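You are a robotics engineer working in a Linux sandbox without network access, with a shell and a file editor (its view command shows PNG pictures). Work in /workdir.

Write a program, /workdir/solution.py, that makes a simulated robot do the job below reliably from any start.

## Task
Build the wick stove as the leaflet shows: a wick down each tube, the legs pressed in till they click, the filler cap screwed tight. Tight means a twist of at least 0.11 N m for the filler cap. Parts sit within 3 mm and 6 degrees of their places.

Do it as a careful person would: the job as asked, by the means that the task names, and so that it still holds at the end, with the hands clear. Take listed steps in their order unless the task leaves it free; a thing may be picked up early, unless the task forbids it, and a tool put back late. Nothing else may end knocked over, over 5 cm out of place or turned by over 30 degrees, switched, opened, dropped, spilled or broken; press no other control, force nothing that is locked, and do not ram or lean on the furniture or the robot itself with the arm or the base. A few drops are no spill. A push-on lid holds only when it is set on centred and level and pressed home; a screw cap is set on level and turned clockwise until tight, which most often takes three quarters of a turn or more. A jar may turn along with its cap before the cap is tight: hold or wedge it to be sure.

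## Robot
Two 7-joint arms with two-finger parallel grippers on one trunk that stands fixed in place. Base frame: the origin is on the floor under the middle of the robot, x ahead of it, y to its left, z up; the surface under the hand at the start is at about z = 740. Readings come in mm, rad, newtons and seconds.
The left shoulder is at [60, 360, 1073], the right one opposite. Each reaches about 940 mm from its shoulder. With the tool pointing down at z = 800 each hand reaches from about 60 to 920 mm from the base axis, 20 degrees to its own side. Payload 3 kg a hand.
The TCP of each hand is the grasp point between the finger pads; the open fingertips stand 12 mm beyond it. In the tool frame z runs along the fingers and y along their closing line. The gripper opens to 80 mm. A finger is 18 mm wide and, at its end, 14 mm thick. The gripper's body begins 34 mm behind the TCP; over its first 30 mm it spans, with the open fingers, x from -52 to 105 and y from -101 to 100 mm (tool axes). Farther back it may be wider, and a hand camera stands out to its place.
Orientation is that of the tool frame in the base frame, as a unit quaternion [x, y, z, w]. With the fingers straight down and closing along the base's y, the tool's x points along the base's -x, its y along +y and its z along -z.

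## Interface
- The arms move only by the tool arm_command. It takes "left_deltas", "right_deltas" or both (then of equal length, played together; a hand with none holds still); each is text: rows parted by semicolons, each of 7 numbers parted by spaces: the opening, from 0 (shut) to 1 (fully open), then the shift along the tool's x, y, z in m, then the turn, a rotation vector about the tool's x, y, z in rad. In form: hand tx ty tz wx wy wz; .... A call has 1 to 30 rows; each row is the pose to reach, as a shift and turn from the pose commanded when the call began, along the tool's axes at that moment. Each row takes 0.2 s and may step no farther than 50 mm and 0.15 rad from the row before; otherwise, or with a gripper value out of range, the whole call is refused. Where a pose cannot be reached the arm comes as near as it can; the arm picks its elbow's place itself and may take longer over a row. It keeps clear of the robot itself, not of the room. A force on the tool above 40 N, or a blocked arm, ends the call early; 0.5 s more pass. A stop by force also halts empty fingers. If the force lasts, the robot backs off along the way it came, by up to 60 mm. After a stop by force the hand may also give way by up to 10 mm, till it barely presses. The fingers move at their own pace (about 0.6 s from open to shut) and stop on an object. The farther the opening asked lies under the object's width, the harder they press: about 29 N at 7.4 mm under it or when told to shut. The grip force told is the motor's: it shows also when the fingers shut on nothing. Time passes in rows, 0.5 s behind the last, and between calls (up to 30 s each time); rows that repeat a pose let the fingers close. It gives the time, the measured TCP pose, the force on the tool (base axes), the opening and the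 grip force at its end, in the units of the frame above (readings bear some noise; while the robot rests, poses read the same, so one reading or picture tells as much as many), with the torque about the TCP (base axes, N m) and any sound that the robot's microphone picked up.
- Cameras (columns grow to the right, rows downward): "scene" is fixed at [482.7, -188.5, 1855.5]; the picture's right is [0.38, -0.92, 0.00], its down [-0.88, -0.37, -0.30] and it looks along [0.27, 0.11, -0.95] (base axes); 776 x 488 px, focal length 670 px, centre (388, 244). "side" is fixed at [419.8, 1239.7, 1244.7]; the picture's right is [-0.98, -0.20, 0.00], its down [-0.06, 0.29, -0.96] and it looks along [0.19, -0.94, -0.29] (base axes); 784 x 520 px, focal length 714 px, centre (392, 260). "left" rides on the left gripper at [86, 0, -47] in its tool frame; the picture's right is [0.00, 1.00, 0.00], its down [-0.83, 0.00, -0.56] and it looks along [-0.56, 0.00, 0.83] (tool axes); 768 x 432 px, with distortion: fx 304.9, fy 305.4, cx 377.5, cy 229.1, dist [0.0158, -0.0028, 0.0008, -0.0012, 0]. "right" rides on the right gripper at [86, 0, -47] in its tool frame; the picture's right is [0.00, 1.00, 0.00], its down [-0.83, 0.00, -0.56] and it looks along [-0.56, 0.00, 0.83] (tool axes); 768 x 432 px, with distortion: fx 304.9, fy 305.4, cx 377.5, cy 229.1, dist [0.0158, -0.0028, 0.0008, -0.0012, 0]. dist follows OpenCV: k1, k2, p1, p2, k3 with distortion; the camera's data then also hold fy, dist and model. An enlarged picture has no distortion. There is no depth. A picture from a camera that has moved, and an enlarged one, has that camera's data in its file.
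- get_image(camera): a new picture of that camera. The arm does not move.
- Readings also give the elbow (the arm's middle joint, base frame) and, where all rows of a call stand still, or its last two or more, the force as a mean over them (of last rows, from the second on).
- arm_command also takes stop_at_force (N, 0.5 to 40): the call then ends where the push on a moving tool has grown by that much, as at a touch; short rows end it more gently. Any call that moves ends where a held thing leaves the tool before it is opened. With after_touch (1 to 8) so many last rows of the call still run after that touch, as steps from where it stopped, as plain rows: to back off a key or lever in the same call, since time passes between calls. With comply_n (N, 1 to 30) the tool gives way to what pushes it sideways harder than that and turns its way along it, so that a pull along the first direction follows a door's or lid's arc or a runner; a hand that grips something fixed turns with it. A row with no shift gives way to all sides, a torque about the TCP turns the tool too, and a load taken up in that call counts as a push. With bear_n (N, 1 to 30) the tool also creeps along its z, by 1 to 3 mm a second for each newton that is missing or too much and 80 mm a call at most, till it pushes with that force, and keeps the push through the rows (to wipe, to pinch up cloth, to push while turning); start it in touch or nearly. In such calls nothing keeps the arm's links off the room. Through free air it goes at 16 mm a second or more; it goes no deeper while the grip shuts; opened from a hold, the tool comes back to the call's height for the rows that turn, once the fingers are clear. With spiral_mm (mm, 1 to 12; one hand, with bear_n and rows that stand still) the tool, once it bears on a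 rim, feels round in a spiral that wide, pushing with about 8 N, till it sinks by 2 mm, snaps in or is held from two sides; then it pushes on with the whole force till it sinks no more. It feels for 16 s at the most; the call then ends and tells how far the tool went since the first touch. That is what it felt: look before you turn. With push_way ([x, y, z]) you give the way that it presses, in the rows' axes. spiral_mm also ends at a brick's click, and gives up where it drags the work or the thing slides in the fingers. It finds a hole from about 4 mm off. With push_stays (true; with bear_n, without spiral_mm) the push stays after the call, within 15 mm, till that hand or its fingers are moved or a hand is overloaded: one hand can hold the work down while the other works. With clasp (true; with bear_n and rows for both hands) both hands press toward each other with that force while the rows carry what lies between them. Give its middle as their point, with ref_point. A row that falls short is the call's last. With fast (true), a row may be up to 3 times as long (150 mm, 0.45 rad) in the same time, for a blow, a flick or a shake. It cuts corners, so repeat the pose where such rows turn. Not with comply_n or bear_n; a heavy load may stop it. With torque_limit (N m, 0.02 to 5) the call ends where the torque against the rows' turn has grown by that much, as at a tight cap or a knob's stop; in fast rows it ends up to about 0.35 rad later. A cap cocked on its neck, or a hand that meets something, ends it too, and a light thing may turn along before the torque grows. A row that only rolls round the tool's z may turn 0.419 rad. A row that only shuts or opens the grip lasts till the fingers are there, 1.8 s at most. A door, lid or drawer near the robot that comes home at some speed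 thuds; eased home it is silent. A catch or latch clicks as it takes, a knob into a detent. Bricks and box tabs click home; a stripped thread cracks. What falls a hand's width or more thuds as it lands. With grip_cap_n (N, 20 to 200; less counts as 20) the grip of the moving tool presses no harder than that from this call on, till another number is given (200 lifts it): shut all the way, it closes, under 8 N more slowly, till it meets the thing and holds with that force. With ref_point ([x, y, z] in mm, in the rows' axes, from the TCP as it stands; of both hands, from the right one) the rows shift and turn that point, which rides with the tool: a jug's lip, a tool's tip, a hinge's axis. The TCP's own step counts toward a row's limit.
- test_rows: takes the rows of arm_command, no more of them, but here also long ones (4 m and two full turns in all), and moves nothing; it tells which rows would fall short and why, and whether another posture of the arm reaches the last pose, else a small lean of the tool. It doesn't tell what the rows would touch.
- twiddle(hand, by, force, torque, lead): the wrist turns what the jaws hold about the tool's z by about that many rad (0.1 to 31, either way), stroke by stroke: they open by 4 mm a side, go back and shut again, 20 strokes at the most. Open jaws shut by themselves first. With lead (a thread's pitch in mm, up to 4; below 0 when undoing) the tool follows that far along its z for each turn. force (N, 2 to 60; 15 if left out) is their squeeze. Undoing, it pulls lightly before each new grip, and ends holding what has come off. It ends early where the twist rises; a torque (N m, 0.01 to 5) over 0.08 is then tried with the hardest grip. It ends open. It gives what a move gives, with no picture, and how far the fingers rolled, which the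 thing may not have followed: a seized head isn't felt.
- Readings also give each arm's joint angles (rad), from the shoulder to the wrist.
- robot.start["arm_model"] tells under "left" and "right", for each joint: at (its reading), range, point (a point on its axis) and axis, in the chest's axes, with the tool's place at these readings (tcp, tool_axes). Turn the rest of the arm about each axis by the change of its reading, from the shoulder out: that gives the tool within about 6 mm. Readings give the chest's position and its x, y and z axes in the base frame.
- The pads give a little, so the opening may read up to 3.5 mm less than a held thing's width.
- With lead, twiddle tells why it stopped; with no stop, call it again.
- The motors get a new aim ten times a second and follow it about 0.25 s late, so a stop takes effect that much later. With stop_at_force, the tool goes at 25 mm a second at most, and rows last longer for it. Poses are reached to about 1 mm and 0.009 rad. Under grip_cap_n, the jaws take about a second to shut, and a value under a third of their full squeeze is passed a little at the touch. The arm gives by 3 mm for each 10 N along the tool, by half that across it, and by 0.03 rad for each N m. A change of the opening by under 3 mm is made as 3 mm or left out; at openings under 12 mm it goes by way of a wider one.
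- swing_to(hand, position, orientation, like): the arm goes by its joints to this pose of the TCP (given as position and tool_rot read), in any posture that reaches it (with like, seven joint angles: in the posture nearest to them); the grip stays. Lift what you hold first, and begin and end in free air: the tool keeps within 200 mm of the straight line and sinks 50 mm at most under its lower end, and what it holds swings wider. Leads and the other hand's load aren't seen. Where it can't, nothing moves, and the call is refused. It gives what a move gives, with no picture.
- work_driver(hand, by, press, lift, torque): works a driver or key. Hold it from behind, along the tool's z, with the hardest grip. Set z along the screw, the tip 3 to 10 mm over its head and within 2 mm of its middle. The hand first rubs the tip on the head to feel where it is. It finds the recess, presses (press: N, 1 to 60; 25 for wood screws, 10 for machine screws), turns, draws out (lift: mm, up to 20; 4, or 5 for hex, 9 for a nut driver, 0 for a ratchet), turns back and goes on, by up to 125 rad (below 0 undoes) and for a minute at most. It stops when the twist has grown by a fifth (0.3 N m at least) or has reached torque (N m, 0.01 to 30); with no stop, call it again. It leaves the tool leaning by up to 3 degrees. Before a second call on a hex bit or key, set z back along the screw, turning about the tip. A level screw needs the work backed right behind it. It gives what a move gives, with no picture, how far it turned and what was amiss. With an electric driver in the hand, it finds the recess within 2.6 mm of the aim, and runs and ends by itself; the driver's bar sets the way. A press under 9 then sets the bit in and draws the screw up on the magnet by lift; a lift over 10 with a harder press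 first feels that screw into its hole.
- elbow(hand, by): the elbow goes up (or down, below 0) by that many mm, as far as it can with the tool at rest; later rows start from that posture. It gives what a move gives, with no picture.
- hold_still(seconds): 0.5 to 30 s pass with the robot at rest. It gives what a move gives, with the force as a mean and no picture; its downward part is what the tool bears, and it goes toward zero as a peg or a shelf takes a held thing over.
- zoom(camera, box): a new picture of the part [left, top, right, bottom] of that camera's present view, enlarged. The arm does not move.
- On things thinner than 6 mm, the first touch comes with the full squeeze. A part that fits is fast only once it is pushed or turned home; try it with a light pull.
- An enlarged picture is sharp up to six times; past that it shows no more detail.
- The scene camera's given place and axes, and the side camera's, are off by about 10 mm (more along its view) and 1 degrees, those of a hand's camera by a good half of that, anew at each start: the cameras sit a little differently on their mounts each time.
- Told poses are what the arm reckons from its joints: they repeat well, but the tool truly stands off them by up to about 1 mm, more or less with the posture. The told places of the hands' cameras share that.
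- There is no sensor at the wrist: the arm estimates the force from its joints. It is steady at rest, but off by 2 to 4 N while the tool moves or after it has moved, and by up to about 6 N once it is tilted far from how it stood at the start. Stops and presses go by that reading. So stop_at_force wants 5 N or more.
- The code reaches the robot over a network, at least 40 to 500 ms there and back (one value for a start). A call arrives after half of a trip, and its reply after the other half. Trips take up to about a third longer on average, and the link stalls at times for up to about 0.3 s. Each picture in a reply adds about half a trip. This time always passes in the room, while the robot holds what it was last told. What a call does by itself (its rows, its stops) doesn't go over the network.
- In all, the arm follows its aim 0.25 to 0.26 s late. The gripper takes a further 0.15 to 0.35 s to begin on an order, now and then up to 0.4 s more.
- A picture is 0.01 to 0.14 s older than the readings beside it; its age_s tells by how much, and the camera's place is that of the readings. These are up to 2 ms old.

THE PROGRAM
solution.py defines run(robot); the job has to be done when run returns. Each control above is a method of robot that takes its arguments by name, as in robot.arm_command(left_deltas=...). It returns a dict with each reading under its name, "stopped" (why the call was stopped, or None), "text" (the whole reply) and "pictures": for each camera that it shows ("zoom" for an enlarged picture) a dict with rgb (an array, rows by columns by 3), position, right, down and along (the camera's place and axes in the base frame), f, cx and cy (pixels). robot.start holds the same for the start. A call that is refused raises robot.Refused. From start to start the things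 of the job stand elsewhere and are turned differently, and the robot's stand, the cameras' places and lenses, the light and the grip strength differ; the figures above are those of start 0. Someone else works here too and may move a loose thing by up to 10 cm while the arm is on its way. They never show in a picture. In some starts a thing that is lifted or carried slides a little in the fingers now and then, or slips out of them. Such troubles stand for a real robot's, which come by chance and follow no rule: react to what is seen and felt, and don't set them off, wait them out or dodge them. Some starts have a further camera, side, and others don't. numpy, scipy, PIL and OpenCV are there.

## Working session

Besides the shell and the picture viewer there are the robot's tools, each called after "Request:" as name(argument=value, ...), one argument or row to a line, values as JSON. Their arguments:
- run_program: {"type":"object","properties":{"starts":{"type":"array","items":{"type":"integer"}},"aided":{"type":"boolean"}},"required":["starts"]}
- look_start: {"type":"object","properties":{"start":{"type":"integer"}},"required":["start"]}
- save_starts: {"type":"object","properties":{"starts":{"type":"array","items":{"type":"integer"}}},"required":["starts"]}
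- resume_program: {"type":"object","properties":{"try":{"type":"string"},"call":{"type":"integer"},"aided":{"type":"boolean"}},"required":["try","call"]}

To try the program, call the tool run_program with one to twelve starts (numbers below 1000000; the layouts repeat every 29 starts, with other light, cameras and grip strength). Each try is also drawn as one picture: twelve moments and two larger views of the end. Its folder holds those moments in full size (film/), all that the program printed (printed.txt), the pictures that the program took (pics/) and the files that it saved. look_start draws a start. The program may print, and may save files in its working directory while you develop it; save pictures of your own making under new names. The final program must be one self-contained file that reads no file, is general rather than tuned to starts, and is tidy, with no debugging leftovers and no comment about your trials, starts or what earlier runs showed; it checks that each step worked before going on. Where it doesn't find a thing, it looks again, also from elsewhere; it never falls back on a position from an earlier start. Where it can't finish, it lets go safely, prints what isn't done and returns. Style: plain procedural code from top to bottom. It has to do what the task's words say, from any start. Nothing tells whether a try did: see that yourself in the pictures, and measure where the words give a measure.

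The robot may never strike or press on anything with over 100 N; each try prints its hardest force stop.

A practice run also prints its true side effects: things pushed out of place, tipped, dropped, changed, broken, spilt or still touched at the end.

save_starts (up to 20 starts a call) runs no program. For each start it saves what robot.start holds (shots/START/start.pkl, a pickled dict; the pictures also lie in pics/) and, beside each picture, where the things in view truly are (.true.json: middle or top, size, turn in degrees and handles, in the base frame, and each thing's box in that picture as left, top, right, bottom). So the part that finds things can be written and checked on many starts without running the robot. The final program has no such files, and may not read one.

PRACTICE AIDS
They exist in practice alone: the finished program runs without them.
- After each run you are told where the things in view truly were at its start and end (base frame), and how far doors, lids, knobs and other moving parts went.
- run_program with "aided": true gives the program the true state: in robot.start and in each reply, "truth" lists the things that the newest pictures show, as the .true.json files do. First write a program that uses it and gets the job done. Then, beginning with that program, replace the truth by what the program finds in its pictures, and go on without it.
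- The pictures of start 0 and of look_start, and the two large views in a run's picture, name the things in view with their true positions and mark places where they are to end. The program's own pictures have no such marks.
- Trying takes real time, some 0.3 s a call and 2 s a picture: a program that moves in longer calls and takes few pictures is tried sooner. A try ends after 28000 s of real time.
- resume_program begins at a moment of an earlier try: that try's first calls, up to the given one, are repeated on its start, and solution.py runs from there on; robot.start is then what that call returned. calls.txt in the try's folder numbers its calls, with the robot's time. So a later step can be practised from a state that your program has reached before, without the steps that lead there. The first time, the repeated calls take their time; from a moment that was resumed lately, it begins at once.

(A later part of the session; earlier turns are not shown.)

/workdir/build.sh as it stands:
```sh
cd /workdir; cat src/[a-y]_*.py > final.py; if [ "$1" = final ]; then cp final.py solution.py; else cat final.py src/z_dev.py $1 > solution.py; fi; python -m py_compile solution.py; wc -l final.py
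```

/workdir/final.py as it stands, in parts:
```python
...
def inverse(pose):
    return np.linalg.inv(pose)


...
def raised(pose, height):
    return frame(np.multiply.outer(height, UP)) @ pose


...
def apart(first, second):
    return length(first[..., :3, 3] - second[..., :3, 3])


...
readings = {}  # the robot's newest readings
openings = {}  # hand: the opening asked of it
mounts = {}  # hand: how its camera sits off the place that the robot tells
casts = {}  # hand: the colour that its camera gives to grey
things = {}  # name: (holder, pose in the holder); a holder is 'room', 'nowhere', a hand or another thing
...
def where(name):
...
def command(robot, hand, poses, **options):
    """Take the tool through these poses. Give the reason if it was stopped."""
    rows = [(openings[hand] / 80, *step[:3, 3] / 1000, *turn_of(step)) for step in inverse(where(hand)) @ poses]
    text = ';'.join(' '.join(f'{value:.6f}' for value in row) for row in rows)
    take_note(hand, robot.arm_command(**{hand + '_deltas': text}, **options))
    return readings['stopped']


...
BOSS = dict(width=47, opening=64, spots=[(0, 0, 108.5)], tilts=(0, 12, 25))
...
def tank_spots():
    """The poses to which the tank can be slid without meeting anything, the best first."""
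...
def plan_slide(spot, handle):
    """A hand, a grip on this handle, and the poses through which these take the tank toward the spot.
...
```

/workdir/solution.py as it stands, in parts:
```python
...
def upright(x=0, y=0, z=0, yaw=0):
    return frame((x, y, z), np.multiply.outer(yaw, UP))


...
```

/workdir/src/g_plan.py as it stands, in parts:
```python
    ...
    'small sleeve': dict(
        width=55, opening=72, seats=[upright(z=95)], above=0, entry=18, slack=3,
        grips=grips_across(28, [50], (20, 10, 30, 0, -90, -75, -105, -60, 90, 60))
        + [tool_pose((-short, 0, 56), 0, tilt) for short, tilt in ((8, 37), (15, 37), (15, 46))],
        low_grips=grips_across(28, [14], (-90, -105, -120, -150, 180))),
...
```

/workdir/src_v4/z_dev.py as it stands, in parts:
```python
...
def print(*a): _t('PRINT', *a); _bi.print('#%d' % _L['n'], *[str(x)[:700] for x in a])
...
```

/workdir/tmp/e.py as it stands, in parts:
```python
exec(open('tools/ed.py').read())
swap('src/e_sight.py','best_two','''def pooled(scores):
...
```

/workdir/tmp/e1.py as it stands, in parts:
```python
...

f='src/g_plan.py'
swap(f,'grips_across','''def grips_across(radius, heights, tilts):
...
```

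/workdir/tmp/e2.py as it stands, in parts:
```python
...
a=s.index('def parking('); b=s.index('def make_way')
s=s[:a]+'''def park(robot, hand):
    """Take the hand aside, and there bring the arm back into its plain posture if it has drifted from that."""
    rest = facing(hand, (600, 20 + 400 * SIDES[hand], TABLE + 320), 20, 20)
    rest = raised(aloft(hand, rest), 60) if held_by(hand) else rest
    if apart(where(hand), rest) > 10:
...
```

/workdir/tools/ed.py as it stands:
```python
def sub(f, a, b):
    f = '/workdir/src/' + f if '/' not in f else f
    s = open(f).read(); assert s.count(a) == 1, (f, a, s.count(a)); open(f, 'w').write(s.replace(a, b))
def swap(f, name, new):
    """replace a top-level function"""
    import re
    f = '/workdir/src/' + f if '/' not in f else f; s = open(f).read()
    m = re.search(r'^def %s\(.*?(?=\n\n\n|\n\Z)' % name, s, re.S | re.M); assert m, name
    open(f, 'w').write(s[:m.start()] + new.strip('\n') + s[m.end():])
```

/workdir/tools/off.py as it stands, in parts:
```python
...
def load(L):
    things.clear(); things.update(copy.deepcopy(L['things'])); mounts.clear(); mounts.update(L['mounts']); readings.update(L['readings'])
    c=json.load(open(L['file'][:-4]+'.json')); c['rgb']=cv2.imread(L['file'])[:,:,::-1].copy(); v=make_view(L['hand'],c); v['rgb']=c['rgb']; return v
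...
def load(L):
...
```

```bash
cd /workdir && cat > dev/slide.py <<'E'

# ---- development only: slide the tank to and fro with several lifts
def _run(robot):
    v = [v for v in _pk.load(open('/workdir/runs/042_start27/views.pkl', 'rb')) if v['n'] <= 46][-1]
    things.update(v['things']); mounts.update(v['mounts']); casts.update(v['casts']); readings.update(v['readings']); readings.update(robot.start)
    openings.update(left=0, right=80)
    home = where('tank'); spot = tank_spots()[0]
    hand, handle, grip, track = plan_slide(spot, BOSS)
    grip = inverse(home) @ where('left')
    for lift in (0, 1.5, 0, 1.5, -1):
        for t in (track, track[::-1]):
            t = t[np.argmin(apart(t @ grip, where('left'))):]
            s = command(robot, 'left', raised(t @ grip, lift))
            print(lift, readings['left_position'], readings['left_ft_force'], readings['left_width'], s and s[:90])
E
bash build.sh dev/slide.py
```

```text
1535 final.py
```

Request:
resume_program(
  try="042_start27",
  call=48,
  aided=true,
)

```text
start 27: the program ran to its end; ended at 157 s after 10 calls; force stops 1, the hardest at 40 N; side effects: stove tank is still touched; picture: runs/043_start27/film.png
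truly, at the start (base frame, mm): stove tank middle [903.0, 160.0, 792.0], turned -91.0 degrees; cotton wick middle [621.0, 246.0, 777.0], turned -51.0 degrees; cotton wick middle [652.0, 271.0, 777.0], turned -51.0 degrees; cotton wick middle [646.0, 215.0, 777.0], turned -51.0 degrees; cotton wick middle [677.0, 240.0, 777.0], turned -51.0 degrees; cotton wick middle [671.0, 184.0, 777.0], turned -51.0 degrees; cotton wick middle [703.0, 209.0, 777.0], turned -51.0 degrees; small burner sleeve middle [920.0, 370.0, 776.0], turned 125.0 degrees; large burner sleeve middle [697.0, 482.0, 775.0], turned 101.0 degrees; pan ring middle [823.0, -269.0, 755.0], turned 4.0 degrees; filler cap middle [645.0, -214.0, 751.0], turned 63.0 degrees; stove leg middle [590.0, -63.0, 811.0], turned -53.0 degrees; stove leg middle [617.0, -99.0, 811.0], turned -53.0 degrees; stove leg middle [644.0, -135.0, 811.0], turned -53.0 degrees; leg block middle [617.0, -99.0, 755.0], turned -53.0 degrees; wick block middle [662.0, 228.0, 753.0], turned -51.0 degrees
truly, at the end (base frame, mm): stove tank middle [796.0, 55.0, 792.0], turned -69.0 degrees; cotton wick middle [621.0, 246.0, 777.0], turned -51.0 degrees; cotton wick middle [652.0, 271.0, 777.0], turned -51.0 degrees; cotton wick middle [646.0, 215.0, 777.0], turned -51.0 degrees; cotton wick middle [677.0, 240.0, 777.0], turned -51.0 degrees; cotton wick middle [671.0, 184.0, 777.0], turned -51.0 degrees; cotton wick middle [703.0, 209.0, 777.0], turned -51.0 degrees; small burner sleeve middle [920.0, 370.0, 776.0], turned 125.0 degrees; large burner sleeve middle [697.0, 482.0, 775.0], turned 101.0 degrees; pan ring middle [823.0, -269.0, 755.0], turned 4.0 degrees; filler cap middle [645.0, -214.0, 751.0], turned 63.0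 degrees; stove leg middle [590.0, -63.0, 811.0], turned -53.0 degrees; stove leg middle [617.0, -99.0, 811.0], turned -53.0 degrees; stove leg middle [644.0, -135.0, 811.0], turned -53.0 degrees; leg block middle [617.0, -99.0, 755.0], turned -53.0 degrees; wick block middle [662.0, 228.0, 753.0], turned -51.0 degrees
#1 0 [820.7, 91.0, 855.4] [-0.8, 0.5, 2.9] 0.0 stopped in row 16 (left hand): the held thing left the tool; the commanded pose is now the
#2 0 [899.2, 156.1, 854.9] [-2.1, -3.3, 7.1] 0.0 None
#3 1.5 [744.8, 31.7, 854.4] [3.3, 1.9, 10.6] 0.0 None
#4 1.5 [895.0, 152.9, 850.4] [-4.2, -3.6, 10.1] 0.0 None
#5 0 [746.2, 31.6, 853.7] [1.6, -0.2, 9.5] 0.0 None
#6 0 [895.7, 154.3, 850.0] [-4.2, -3.2, 11.6] 0.0 None
#7 1.5 [745.9, 35.4, 854.4] [4.2, 4.8, 15.0] 0.0 None
#8 1.5 [895.4, 149.4, 850.0] [-6.4, -3.6, 12.1] 0.0 None
#9 -1 [748.4, 35.1, 854.3] [5.8, 6.9, 17.9] 0.0 None
#10 -1 [752.2, 34.3, 850.1] [-2.8, 0.8, 5.5] 0.0 stopped in row 4 (left hand): the force on the tool passed its limit at 40 N (the readings
#10 cpu 1 s, 0 views
```

```bash
cd /workdir && while pgrep -f tools/mc.py >/dev/null && [ ! -s tmp/mc29.txt ]; do sleep 10; done; cut -c1-300 tmp/mc29.txt
```

```text
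290 of 290 [('B0', 303), ('B1', 33), ('sweep0.9', 11), ('S10', 8), ('S0', 4), ('S9', 2), ('D:small sleeve', 2), ('B4', 2), ('D:cap', 1)] steep/try 1.06
```

```bash
cd /workdir && python - <<'E'
exec(open('tools/ed.py').read())
sub('g_plan.py', "        width=55, opening=72, seats=[upright(z=95)], above=0, entry=18, slack=3,\n",
 "        width=55, opening=72, seats=[upright(z=95)], above=0, entry=18, slack=3,\n        # The last three stop short of its axis, to reach farther out.\n")
E
bash build.sh final; awk 'length>120' solution.py; cp solution.py tmp/final_c.py; grep -n "#" solution.py | grep -v -- "-----" | cut -c1-140; grep -n "open(\|pickle\|truth\|print(" solution.py
python - <<'E'
import ast,re
s=open('/workdir/solution.py').read()
for n in ast.parse(s).body:
    names=[n.name] if isinstance(n,(ast.FunctionDef,ast.ClassDef)) else [t.id for t in getattr(n,'targets',[]) if hasattr(t,'id')] + [a.asname or a.name for a in getattr(n,'names',[])]
    for x in names:
        if len(re.findall(r'\b'+x+r'\b',s))<2: print('unused',x)
E
```

```text
1536 final.py
99:# An edge is a row: point, tangent, and how far the outline stands off the point as seen by a camera.
100:# A solid is a tube along z: x, y, inner radius, outer radius, bottom, top.
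175:# Spots on a thing, and the bounds of their brightness (against the picture), redness and yellowness (against grey).
190:readings = {}  # the robot's newest readings
191:openings = {}  # hand: the opening asked of it
192:mounts = {}  # hand: how its camera sits off the place that the robot tells
193:casts = {}  # hand: the colour that its camera gives to grey
194:things = {}  # name: (holder, pose in the holder); a holder is 'room', 'nowhere', a hand or another thing
195:heard = set()  # holds 'snap' if there has been a click since a part was last lifted
196:aims = []  # the tool pose last aimed at
197:shunned = []  # the tool poses that led to trouble with the present part
493:# How freely a fit may shift a thing along x, y and z, and turn it about them.
983:# The sleeves stand loose, so they are checked again once the legs have clicked, and after any trouble.
986:# width: what the jaws read on it. opening: how wide they come to it. seats: where it ends on the tank.
987:# above: how far over its seat it is let go. entry: how far it goes in till there. slack: how much higher it may stop.
988:# grips: tool poses on it, the best first. low_grips: those that leave its top free for the other hand.
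1001:        # The last three stop short of its axis, to reach farther out.
1020:# The tank's handles: the boss in its middle, and the sockets for the legs.
1526:            # Whatever went wrong, the step is begun afresh.
1492:            print(trouble)
1527:            print(trouble)
1535:        print(trouble)
1536:    print('Not done: ' + ', '.join(dict.fromkeys(todo)) if todo else 'The stove is built.')
```

Request:
run_program(
  starts=[1041,1015,1016,1018,1019,1020,1021,1022,1023,1024],
)

```text
start 1041: the program ran to its end; ended at 762 s after 412 calls; force stops 0; side effects: none; picture: runs/044_start1041/film.png
truly, at the start (base frame, mm): stove tank middle [759.0, -76.0, 792.0], turned -93.0 degrees; cotton wick middle [645.0, 170.0, 777.0], turned -93.0 degrees; cotton wick middle [685.0, 168.0, 777.0], turned -93.0 degrees; cotton wick middle [643.0, 130.0, 777.0], turned -93.0 degrees; cotton wick middle [683.0, 128.0, 777.0], turned -93.0 degrees; cotton wick middle [641.0, 90.0, 777.0], turned -93.0 degrees; cotton wick middle [681.0, 88.0, 777.0], turned -93.0 degrees; small burner sleeve middle [944.0, 318.0, 776.0], turned -111.0 degrees; large burner sleeve middle [896.0, 168.0, 775.0], turned 157.0 degrees; pan ring middle [798.0, -422.0, 755.0], turned 158.0 degrees; filler cap middle [581.0, 32.0, 751.0], turned 44.0 degrees; stove leg middle [603.0, -331.0, 811.0], turned -92.0 degrees; stove leg middle [602.0, -376.0, 811.0], turned -92.0 degrees; stove leg middle [600.0, -421.0, 811.0], turned -92.0 degrees; leg block middle [602.0, -376.0, 755.0], turned -92.0 degrees; wick block middle [663.0, 129.0, 753.0], turned -93.0 degrees
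truly, at the end (base frame, mm): stove tank middle [698.0, -97.0, 792.0], turned -123.0 degrees; cotton wick middle [739.0, -98.0, 821.0], turned -88.0 degrees; cotton wick middle [717.0, -133.0, 821.0], turned -90.0 degrees; cotton wick middle [676.0, -131.0, 821.0], turned 180.0 degrees; cotton wick middle [657.0, -95.0, 821.0], turned -97.0 degrees; cotton wick middle [721.0, -62.0, 821.0], turned -95.0 degrees; cotton wick middle [680.0, -60.0, 821.0], turned -98.0 degrees; small burner sleeve middle [698.0, -97.0, 871.0], turned -114.0 degrees; large burner sleeve middle [698.0, -97.0, 870.0], turned -179.0 degrees; pan ring middle [697.0, -97.0, 924.0], turned 117.0 degrees; filler cap middle [617.0, -44.0, 823.0], turned 53.0 degrees; stove leg middle [778.0, -148.0, 856.0], turned -94.0 degrees; stove leg middle [614.0, -140.0, 856.0], turned 6.0 degrees; stove leg middle [703.0, -2.0, 856.0], turned -94.0 degrees; leg block middle [602.0, -375.0, 755.0], turned -92.0 degrees; wick block middle [663.0, 130.0, 753.0], turned -93.0 degrees
The stove is built.

start 1015: the program ran to its end; ended at 652 s after 414 calls; force stops 0; side effects: none; picture: runs/044_start1015/film.png
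truly, at the start (base frame, mm): stove tank middle [806.0, -32.0, 792.0], turned 89.0 degrees; cotton wick middle [576.0, 244.0, 777.0], turned -85.0 degrees; cotton wick middle [616.0, 247.0, 777.0], turned -85.0 degrees; cotton wick middle [580.0, 204.0, 777.0], turned -85.0 degrees; cotton wick middle [619.0, 208.0, 777.0], turned -85.0 degrees; cotton wick middle [583.0, 164.0, 777.0], turned -85.0 degrees; cotton wick middle [623.0, 168.0, 777.0], turned -85.0 degrees; small burner sleeve middle [826.0, 436.0, 776.0], turned 176.0 degrees; large burner sleeve middle [790.0, 237.0, 775.0], turned 21.0 degrees; pan ring middle [828.0, -352.0, 755.0], turned -169.0 degrees; filler cap middle [581.0, 3.0, 751.0], turned 15.0 degrees; stove leg middle [610.0, -65.0, 811.0], turned -97.0 degrees; stove leg middle [605.0, -110.0, 811.0], turned -97.0 degrees; stove leg middle [599.0, -154.0, 811.0], turned -97.0 degrees; wick block middle [599.0, 206.0, 753.0], turned -85.0 degrees; leg block middle [605.0, -110.0, 755.0], turned -97.0 degrees
truly, at the end (base frame, mm): stove tank middle [777.0, -4.0, 792.0], turned -5.0 degrees; cotton wick middle [759.0, 33.0, 821.0], turned -80.0 degrees; cotton wick middle [736.0, 0.0, 821.0], turned -82.0 degrees; cotton wick middle [801.0, 29.0, 821.0], turned -157.0 degrees; cotton wick middle [753.0, -38.0, 821.0], turned -173.0 degrees; cotton wick middle [818.0, -8.0, 821.0], turned -88.0 degrees; cotton wick middle [794.0, -41.0, 821.0], turned -88.0 degrees; small burner sleeve middle [777.0, -4.0, 871.0], turned 172.0 degrees; large burner sleeve middle [777.0, -4.0, 870.0], turned 33.0 degrees; pan ring middle [779.0, -5.0, 924.0], turned -125.0 degrees; filler cap middle [768.0, -101.0, 822.0], turned 175.0 degrees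; stove leg middle [785.0, 90.0, 856.0], turned -93.0 degrees; stove leg middle [855.0, -59.0, 856.0], turned -134.0 degrees; stove leg middle [691.0, -45.0, 856.0], turned -94.0 degrees; wick block middle [599.0, 206.0, 753.0], turned -85.0 degrees; leg block middle [605.0, -110.0, 755.0], turned -97.0 degrees
the large sleeve slipped out of the left hand
The stove is built.

start 1016: the program ran to its end; ended at 710 s after 393 calls; force stops 0; side effects: none; picture: runs/044_start1016/film.png
truly, at the start (base frame, mm): stove tank middle [793.0, -55.0, 792.0], turned -92.0 degrees; cotton wick middle [631.0, 194.0, 777.0], turned -76.0 degrees; cotton wick middle [669.0, 204.0, 777.0], turned -76.0 degrees; cotton wick middle [640.0, 156.0, 777.0], turned -76.0 degrees; cotton wick middle [679.0, 165.0, 777.0], turned -76.0 degrees; cotton wick middle [650.0, 117.0, 777.0], turned -76.0 degrees; cotton wick middle [689.0, 126.0, 777.0], turned -76.0 degrees; small burner sleeve middle [659.0, 377.0, 776.0], turned 88.0 degrees; large burner sleeve middle [797.0, 173.0, 775.0], turned -81.0 degrees; pan ring middle [797.0, -365.0, 755.0], turned -73.0 degrees; filler cap middle [602.0, 32.0, 751.0], turned -156.0 degrees; stove leg middle [604.0, -275.0, 811.0], turned -83.0 degrees; stove leg middle [610.0, -320.0, 811.0], turned -83.0 degrees; stove leg middle [615.0, -365.0, 811.0], turned -83.0 degrees; wick block middle [660.0, 160.0, 753.0], turned -76.0 degrees; leg block middle [610.0, -320.0, 755.0], turned -83.0 degrees
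truly, at the end (base frame, mm): stove tank middle [695.0, -105.0, 792.0], turned -123.0 degrees; cotton wick middle [718.0, -70.0, 821.0], turned -69.0 degrees; cotton wick middle [655.0, -102.0, 821.0], turned -71.0 degrees; cotton wick middle [677.0, -68.0, 821.0], turned -71.0 degrees; cotton wick middle [673.0, -139.0, 821.0], turned -178.0 degrees; cotton wick middle [736.0, -107.0, 821.0], turned -137.0 degrees; cotton wick middle [714.0, -142.0, 821.0], turned -73.0 degrees; small burner sleeve middle [695.0, -104.0, 871.0], turned 84.0 degrees; large burner sleeve middle [695.0, -105.0, 870.0], turned -84.0 degrees; pan ring middle [695.0, -102.0, 924.0], turned -3.0 degrees; filler cap middle [614.0, -51.0, 822.0], turned 72.0 degrees; stove leg middle [774.0, -157.0, 856.0], turned -82.0 degrees; stove leg middle [610.0, -147.0, 856.0], turned -23.0 degrees; stove leg middle [700.0, -10.0, 856.0], turned -82.0 degrees; leg block middle [610.0, -320.0, 755.0], turned -83.0 degrees; wick block middle [659.0, 160.0, 753.0], turned -76.0 degrees
The stove is built.

start 1018: the program ran to its end; ended at 1101 s after 550 calls; force stops 1, the hardest at 40 N; side effects: none; picture: runs/044_start1018/film.png
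truly, at the start (base frame, mm): stove tank middle [797.0, 23.0, 792.0], turned -86.0 degrees; cotton wick middle [610.0, 293.0, 777.0], turned -95.0 degrees; cotton wick middle [650.0, 289.0, 777.0], turned -95.0 degrees; cotton wick middle [607.0, 253.0, 777.0], turned -95.0 degrees; cotton wick middle [646.0, 249.0, 777.0], turned -95.0 degrees; cotton wick middle [603.0, 213.0, 777.0], turned -95.0 degrees; cotton wick middle [643.0, 209.0, 777.0], turned -95.0 degrees; small burner sleeve middle [714.0, 389.0, 776.0], turned 152.0 degrees; large burner sleeve middle [882.0, 277.0, 775.0], turned 16.0 degrees; pan ring middle [789.0, -265.0, 755.0], turned 166.0 degrees; filler cap middle [603.0, 96.0, 751.0], turned 116.0 degrees; stove leg middle [603.0, -110.0, 811.0], turned -92.0 degrees; stove leg middle [601.0, -155.0, 811.0], turned -92.0 degrees; stove leg middle [599.0, -200.0, 811.0], turned -92.0 degrees; wick block middle [627.0, 251.0, 753.0], turned -95.0 degrees; leg block middle [601.0, -155.0, 755.0], turned -92.0 degrees
truly, at the end (base frame, mm): stove tank middle [715.0, 33.0, 792.0], turned -120.0 degrees; cotton wick middle [755.0, 33.0, 821.0], turned -90.0 degrees; cotton wick middle [694.0, -3.0, 821.0], turned -98.0 degrees; cotton wick middle [736.0, -3.0, 821.0], turned -98.0 degrees; cotton wick middle [694.0, 68.0, 821.0], turned -103.0 degrees; cotton wick middle [735.0, 69.0, 821.0], turned -98.0 degrees; cotton wick middle [674.0, 33.0, 821.0], turned -125.0 degrees; small burner sleeve middle [715.0, 33.0, 871.0], turned 152.0 degrees; large burner sleeve middle [714.0, 32.0, 870.0], turned 11.0 degrees; pan ring middle [713.0, 32.0, 924.0], turned 120.0 degrees; filler cap middle [630.0, 81.0, 823.0], turned -24.0 degrees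; stove leg middle [714.0, 128.0, 856.0], turned -91.0 degrees; stove leg middle [797.0, -15.0, 856.0], turned 149.0 degrees; stove leg middle [632.0, -15.0, 856.0], turned 42.0 degrees; wick block middle [627.0, 251.0, 753.0], turned -95.0 degrees; leg block middle [601.0, -155.0, 755.0], turned -92.0 degrees
the wick 1 slipped out of the left hand
the wick 1 was too cramped to grip
the wick 1 was too cramped to grip
the wick 1 was too cramped to grip
the wick 1 was too cramped to grip
the wick 1 was too cramped to grip
The stove is built.

start 1019: the program ran to its end; ended at 609 s after 389 calls; force stops 0; side effects: none; picture: runs/044_start1019/film.png
truly, at the start (base frame, mm): stove tank middle [795.0, -43.0, 792.0], turned -18.0 degrees; cotton wick middle [632.0, 245.0, 777.0], turned -63.0 degrees; cotton wick middle [668.0, 264.0, 777.0], turned -63.0 degrees; cotton wick middle [651.0, 210.0, 777.0], turned -63.0 degrees; cotton wick middle [686.0, 228.0, 777.0], turned -63.0 degrees; cotton wick middle [669.0, 174.0, 777.0], turned -63.0 degrees; cotton wick middle [705.0, 193.0, 777.0], turned -63.0 degrees; small burner sleeve middle [771.0, 405.0, 776.0], turned 21.0 degrees; large burner sleeve middle [910.0, 224.0, 775.0], turned -103.0 degrees; pan ring middle [817.0, -448.0, 755.0], turned 3.0 degrees; filler cap middle [576.0, 36.0, 751.0], turned 41.0 degrees; stove leg middle [648.0, -281.0, 811.0], turned -113.0 degrees; stove leg middle [630.0, -322.0, 811.0], turned -113.0 degrees; stove leg middle [612.0, -364.0, 811.0], turned -113.0 degrees; leg block middle [630.0, -322.0, 755.0], turned -113.0 degrees; wick block middle [668.0, 219.0, 753.0], turned -63.0 degrees
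truly, at the end (base frame, mm): stove tank middle [740.0, -38.0, 792.0], turned -5.0 degrees; cotton wick middle [723.0, -1.0, 821.0], turned -68.0 degrees; cotton wick middle [764.0, -5.0, 821.0], turned -67.0 degrees; cotton wick middle [700.0, -34.0, 821.0], turned -70.0 degrees; cotton wick middle [717.0, -72.0, 821.0], turned -68.0 degrees; cotton wick middle [757.0, -75.0, 821.0], turned -65.0 degrees; cotton wick middle [781.0, -42.0, 821.0], turned -66.0 degrees; small burner sleeve middle [741.0, -37.0, 871.0], turned 21.0 degrees; large burner sleeve middle [740.0, -38.0, 870.0], turned -99.0 degrees; pan ring middle [740.0, -36.0, 924.0], turned -5.0 degrees; filler cap middle [731.0, -135.0, 823.0], turned -43.0 degrees; stove leg middle [749.0, 57.0, 856.0], turned -117.0 degrees; stove leg middle [818.0, -93.0, 856.0], turned -115.0 degrees; stove leg middle [654.0, -78.0, 856.0], turned 14.0 degrees; leg block middle [630.0, -323.0, 755.0], turned -113.0 degrees; wick block middle [668.0, 220.0, 753.0], turned -63.0 degrees
The stove is built.

start 1020: the program ran to its end; ended at 630 s after 404 calls; force stops 0; side effects: none; picture: runs/044_start1020/film.png
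truly, at the start (base frame, mm): stove tank middle [823.0, 47.0, 792.0], turned -91.0 degrees; cotton wick middle [597.0, 332.0, 777.0], turned -104.0 degrees; cotton wick middle [635.0, 322.0, 777.0], turned -104.0 degrees; cotton wick middle [587.0, 293.0, 777.0], turned -104.0 degrees; cotton wick middle [625.0, 283.0, 777.0], turned -104.0 degrees; cotton wick middle [577.0, 255.0, 777.0], turned -104.0 degrees; cotton wick middle [615.0, 245.0, 777.0], turned -104.0 degrees; small burner sleeve middle [633.0, 408.0, 776.0], turned 98.0 degrees; large burner sleeve middle [908.0, 258.0, 775.0], turned -69.0 degrees; pan ring middle [794.0, -297.0, 755.0], turned 6.0 degrees; filler cap middle [615.0, 95.0, 751.0], turned 129.0 degrees; stove leg middle [620.0, -60.0, 811.0], turned -87.0 degrees; stove leg middle [622.0, -105.0, 811.0], turned -87.0 degrees; stove leg middle [625.0, -150.0, 811.0], turned -87.0 degrees; leg block middle [622.0, -105.0, 755.0], turned -87.0 degrees; wick block middle [606.0, 288.0, 753.0], turned -104.0 degrees
truly, at the end (base frame, mm): stove tank middle [777.0, 16.0, 792.0], turned -54.0 degrees; cotton wick middle [801.0, -17.0, 821.0], turned -105.0 degrees; cotton wick middle [817.0, 20.0, 821.0], turned -109.0 degrees; cotton wick middle [760.0, -22.0, 821.0], turned 172.0 degrees; cotton wick middle [736.0, 10.0, 821.0], turned -100.0 degrees; cotton wick middle [752.0, 49.0, 821.0], turned -100.0 degrees; cotton wick middle [792.0, 53.0, 821.0], turned -106.0 degrees; small burner sleeve middle [776.0, 16.0, 871.0], turned 102.0 degrees; large burner sleeve middle [777.0, 15.0, 870.0], turned -63.0 degrees; pan ring middle [775.0, 16.0, 924.0], turned 67.0 degrees; filler cap middle [699.0, -42.0, 823.0], turned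 132.0 degrees; stove leg middle [689.0, 54.0, 856.0], turned -84.0 degrees; stove leg middle [787.0, -79.0, 856.0], turned -83.0 degrees; stove leg middle [853.0, 72.0, 856.0], turned -34.0 degrees; wick block middle [605.0, 289.0, 753.0], turned -104.0 degrees; leg block middle [622.0, -105.0, 755.0], turned -87.0 degrees
The stove is built.

start 1021: the program ran to its end; ended at 724 s after 438 calls; force stops 0; side effects: none; picture: runs/044_start1021/film.png
truly, at the start (base frame, mm): stove tank middle [779.0, 65.0, 792.0], turned -92.0 degrees; cotton wick middle [574.0, 328.0, 777.0], turned -93.0 degrees; cotton wick middle [614.0, 325.0, 777.0], turned -93.0 degrees; cotton wick middle [571.0, 288.0, 777.0], turned -93.0 degrees; cotton wick middle [611.0, 285.0, 777.0], turned -93.0 degrees; cotton wick middle [569.0, 248.0, 777.0], turned -93.0 degrees; cotton wick middle [609.0, 245.0, 777.0], turned -93.0 degrees; small burner sleeve middle [898.0, 300.0, 776.0], turned 144.0 degrees; large burner sleeve middle [771.0, 416.0, 775.0], turned -8.0 degrees; pan ring middle [808.0, -213.0, 755.0], turned 5.0 degrees; filler cap middle [547.0, -161.0, 751.0], turned 5.0 degrees; stove leg middle [612.0, -136.0, 811.0], turned -88.0 degrees; stove leg middle [613.0, -181.0, 811.0], turned -88.0 degrees; stove leg middle [615.0, -226.0, 811.0], turned -88.0 degrees; leg block middle [613.0, -181.0, 755.0], turned -88.0 degrees; wick block middle [591.0, 287.0, 753.0], turned -93.0 degrees
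truly, at the end (base frame, mm): stove tank middle [709.0, 26.0, 792.0], turned -109.0 degrees; cotton wick middle [749.0, 34.0, 821.0], turned -9.0 degrees; cotton wick middle [682.0, 57.0, 821.0], turned -89.0 degrees; cotton wick middle [723.0, 65.0, 821.0], turned -88.0 degrees; cotton wick middle [695.0, -12.0, 821.0], turned -164.0 degrees; cotton wick middle [669.0, 18.0, 821.0], turned -166.0 degrees; cotton wick middle [736.0, -5.0, 821.0], turned -160.0 degrees; small burner sleeve middle [710.0, 26.0, 871.0], turned 143.0 degrees; large burner sleeve middle [708.0, 26.0, 870.0], turned -17.0 degrees; pan ring middle [709.0, 28.0, 924.0], turned 11.0 degrees; filler cap middle [617.0, 57.0, 823.0], turned 134.0 degrees; stove leg middle [638.0, -36.0, 856.0], turned -20.0 degrees; stove leg middle [799.0, -5.0, 856.0], turned -59.0 degrees; stove leg middle [691.0, 119.0, 856.0], turned -90.0 degrees; wick block middle [591.0, 286.0, 753.0], turned -93.0 degrees; leg block middle [613.0, -182.0, 755.0], turned -88.0 degrees
the large sleeve slipped out of the left hand
The stove is built.

start 1022: the program ran to its end; ended at 791 s after 438 calls; force stops 0; side effects: none; picture: runs/044_start1022/film.png
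truly, at the start (base frame, mm): stove tank middle [824.0, 74.0, 792.0], turned -97.0 degrees; cotton wick middle [646.0, 381.0, 777.0], turned -95.0 degrees; cotton wick middle [686.0, 378.0, 777.0], turned -95.0 degrees; cotton wick middle [642.0, 341.0, 777.0], turned -95.0 degrees; cotton wick middle [682.0, 338.0, 777.0], turned -95.0 degrees; cotton wick middle [639.0, 301.0, 777.0], turned -95.0 degrees; cotton wick middle [679.0, 298.0, 777.0], turned -95.0 degrees; small burner sleeve middle [766.0, 355.0, 776.0], turned 164.0 degrees; large burner sleeve middle [911.0, 340.0, 775.0], turned -120.0 degrees; pan ring middle [815.0, -239.0, 755.0], turned 64.0 degrees; filler cap middle [621.0, 138.0, 751.0], turned 159.0 degrees; stove leg middle [617.0, -16.0, 811.0], turned -91.0 degrees; stove leg middle [616.0, -61.0, 811.0], turned -91.0 degrees; stove leg middle [615.0, -106.0, 811.0], turned -91.0 degrees; leg block middle [616.0, -61.0, 755.0], turned -91.0 degrees; wick block middle [662.0, 339.0, 753.0], turned -95.0 degrees
truly, at the end (base frame, mm): stove tank middle [788.0, 8.0, 792.0], turned -44.0 degrees; cotton wick middle [817.0, -20.0, 821.0], turned -96.0 degrees; cotton wick middle [827.0, 20.0, 821.0], turned -96.0 degrees; cotton wick middle [777.0, -32.0, 821.0], turned -163.0 degrees; cotton wick middle [798.0, 48.0, 821.0], turned -94.0 degrees; cotton wick middle [748.0, -2.0, 821.0], turned -92.0 degrees; cotton wick middle [759.0, 37.0, 821.0], turned -96.0 degrees; small burner sleeve middle [788.0, 7.0, 871.0], turned 167.0 degrees; large burner sleeve middle [788.0, 9.0, 870.0], turned -132.0 degrees; pan ring middle [786.0, 8.0, 924.0], turned 76.0 degrees; filler cap middle [720.0, -61.0, 823.0], turned 174.0 degrees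; stove leg middle [854.0, 76.0, 856.0], turned -43.0 degrees; stove leg middle [813.0, -83.0, 856.0], turned -94.0 degrees; stove leg middle [696.0, 32.0, 856.0], turned -94.0 degrees; wick block middle [662.0, 340.0, 753.0], turned -95.0 degrees; leg block middle [616.0, -61.0, 755.0], turned -91.0 degrees
The stove is built.

start 1023: the program ran to its end; ended at 683 s after 396 calls; force stops 0; side effects: none; picture: runs/044_start1023/film.png
truly, at the start (base frame, mm): stove tank middle [796.0, 69.0, 792.0], turned -98.0 degrees; cotton wick middle [698.0, 342.0, 777.0], turned -94.0 degrees; cotton wick middle [737.0, 339.0, 777.0], turned -94.0 degrees; cotton wick middle [695.0, 302.0, 777.0], turned -94.0 degrees; cotton wick middle [735.0, 299.0, 777.0], turned -94.0 degrees; cotton wick middle [692.0, 262.0, 777.0], turned -94.0 degrees; cotton wick middle [732.0, 260.0, 777.0], turned -94.0 degrees; small burner sleeve middle [703.0, 449.0, 776.0], turned 174.0 degrees; large burner sleeve middle [942.0, 330.0, 775.0], turned 179.0 degrees; pan ring middle [827.0, -246.0, 755.0], turned -55.0 degrees; filler cap middle [592.0, 357.0, 751.0], turned -98.0 degrees; stove leg middle [611.0, -186.0, 811.0], turned -92.0 degrees; stove leg middle [609.0, -231.0, 811.0], turned -92.0 degrees; stove leg middle [608.0, -276.0, 811.0], turned -92.0 degrees; leg block middle [609.0, -231.0, 755.0], turned -92.0 degrees; wick block middle [715.0, 301.0, 753.0], turned -94.0 degrees
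truly, at the end (base frame, mm): stove tank middle [717.0, 29.0, 792.0], turned -116.0 degrees; cotton wick middle [758.0, 33.0, 821.0], turned -96.0 degrees; cotton wick middle [699.0, -8.0, 821.0], turned -96.0 degrees; cotton wick middle [676.0, 27.0, 821.0], turned -97.0 degrees; cotton wick middle [740.0, -5.0, 821.0], turned -94.0 degrees; cotton wick middle [694.0, 63.0, 821.0], turned -98.0 degrees; cotton wick middle [735.0, 66.0, 821.0], turned -98.0 degrees; small burner sleeve middle [717.0, 29.0, 871.0], turned 177.0 degrees; large burner sleeve middle [717.0, 30.0, 870.0], turned -177.0 degrees; pan ring middle [717.0, 32.0, 924.0], turned 4.0 degrees; filler cap middle [630.0, 72.0, 822.0], turned -157.0 degrees; stove leg middle [710.0, 124.0, 856.0], turned -76.0 degrees; stove leg middle [802.0, -12.0, 856.0], turned -17.0 degrees; stove leg middle [638.0, -24.0, 856.0], turned 23.0 degrees; leg block middle [609.0, -231.0, 755.0], turned -92.0 degrees; wick block middle [715.0, 301.0, 753.0], turned -94.0 degrees
The stove is built.

start 1024: the program ran to its end; ended at 901 s after 519 calls; force stops 0; side effects: none; picture: runs/044_start1024/film.png
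truly, at the start (base frame, mm): stove tank middle [805.0, 71.0, 792.0], turned -80.0 degrees; cotton wick middle [677.0, 335.0, 777.0], turned -91.0 degrees; cotton wick middle [716.0, 334.0, 777.0], turned -91.0 degrees; cotton wick middle [676.0, 295.0, 777.0], turned -91.0 degrees; cotton wick middle [716.0, 294.0, 777.0], turned -91.0 degrees; cotton wick middle [675.0, 255.0, 777.0], turned -91.0 degrees; cotton wick middle [715.0, 254.0, 777.0], turned -91.0 degrees; small burner sleeve middle [624.0, 428.0, 776.0], turned -8.0 degrees; large burner sleeve middle [924.0, 309.0, 775.0], turned -12.0 degrees; pan ring middle [847.0, -273.0, 755.0], turned 75.0 degrees; filler cap middle [734.0, -108.0, 751.0], turned 102.0 degrees; stove leg middle [608.0, -163.0, 811.0], turned -106.0 degrees; stove leg middle [596.0, -206.0, 811.0], turned -106.0 degrees; stove leg middle [584.0, -249.0, 811.0], turned -106.0 degrees; leg block middle [596.0, -206.0, 755.0], turned -106.0 degrees; wick block middle [696.0, 294.0, 753.0], turned -91.0 degrees
truly, at the end (base frame, mm): stove tank middle [697.0, 60.0, 792.0], turned -120.0 degrees; cotton wick middle [676.0, 24.0, 821.0], turned -89.0 degrees; cotton wick middle [737.0, 60.0, 821.0], turned -89.0 degrees; cotton wick middle [717.0, 25.0, 821.0], turned -85.0 degrees; cotton wick middle [656.0, 60.0, 821.0], turned -95.0 degrees; cotton wick middle [676.0, 95.0, 821.0], turned -88.0 degrees; cotton wick middle [716.0, 96.0, 821.0], turned -91.0 degrees; small burner sleeve middle [697.0, 61.0, 871.0], turned -6.0 degrees; large burner sleeve middle [697.0, 61.0, 870.0], turned -15.0 degrees; pan ring middle [694.0, 58.0, 924.0], turned 120.0 degrees; filler cap middle [612.0, 108.0, 822.0], turned 103.0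 degrees; stove leg middle [696.0, 155.0, 856.0], turned -83.0 degrees; stove leg middle [779.0, 13.0, 856.0], turned -93.0 degrees; stove leg middle [615.0, 12.0, 856.0], turned -109.0 degrees; wick block middle [695.0, 295.0, 753.0], turned -91.0 degrees; leg block middle [596.0, -207.0, 755.0], turned -106.0 degrees
the large sleeve slipped out of the left hand
the leg 2 slipped out of the right hand
the ring slipped out of the right hand
the ring slipped out of the right hand
The stove is built.
```

View /workdir/runs/044_start1018/film.png

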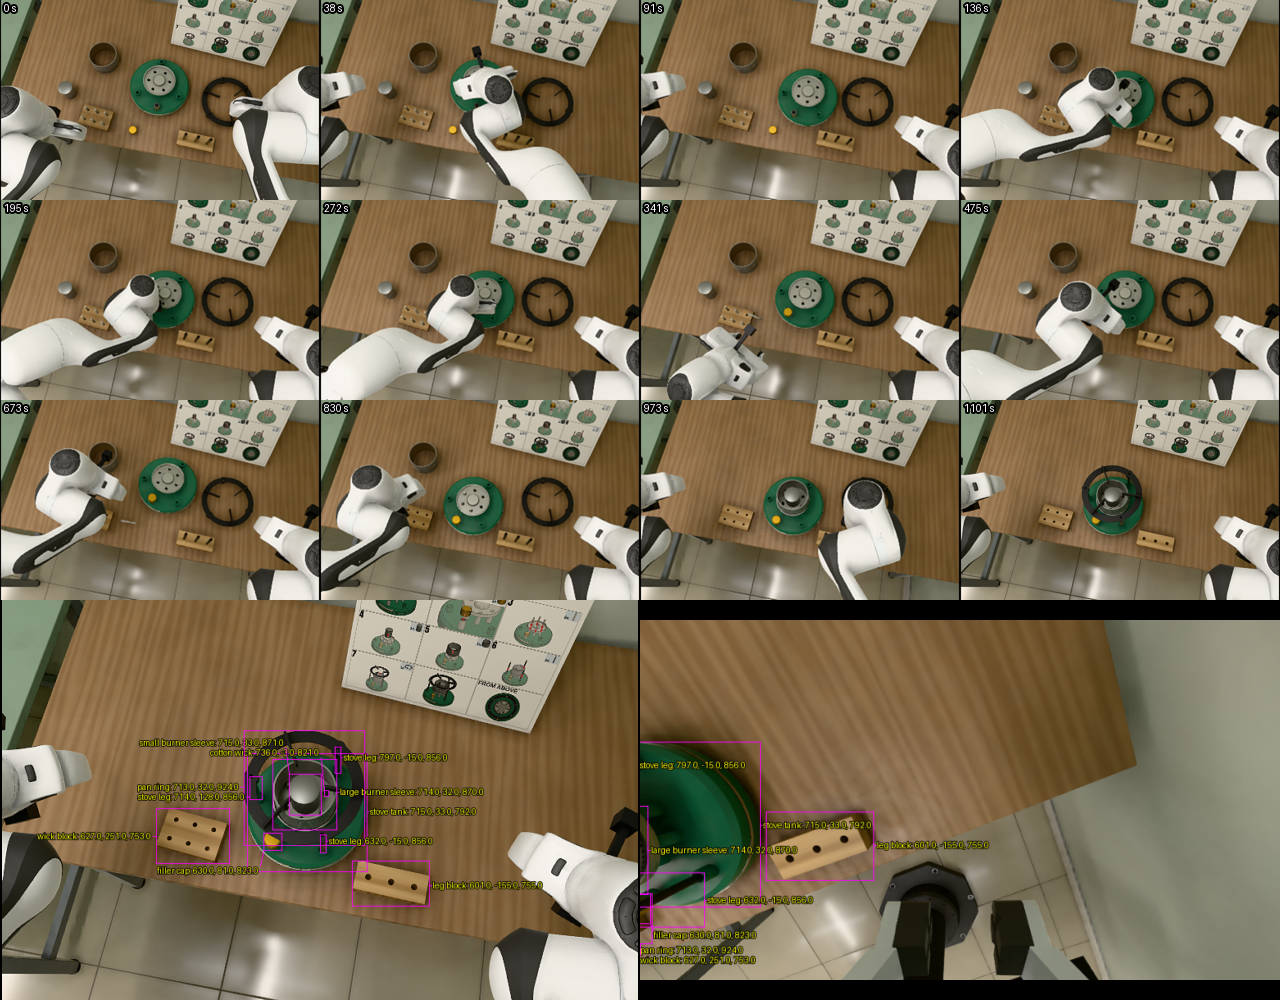

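```bash
cd /workdir && cmp solution.py tmp/final_c.py && echo same
```

```text
same
```

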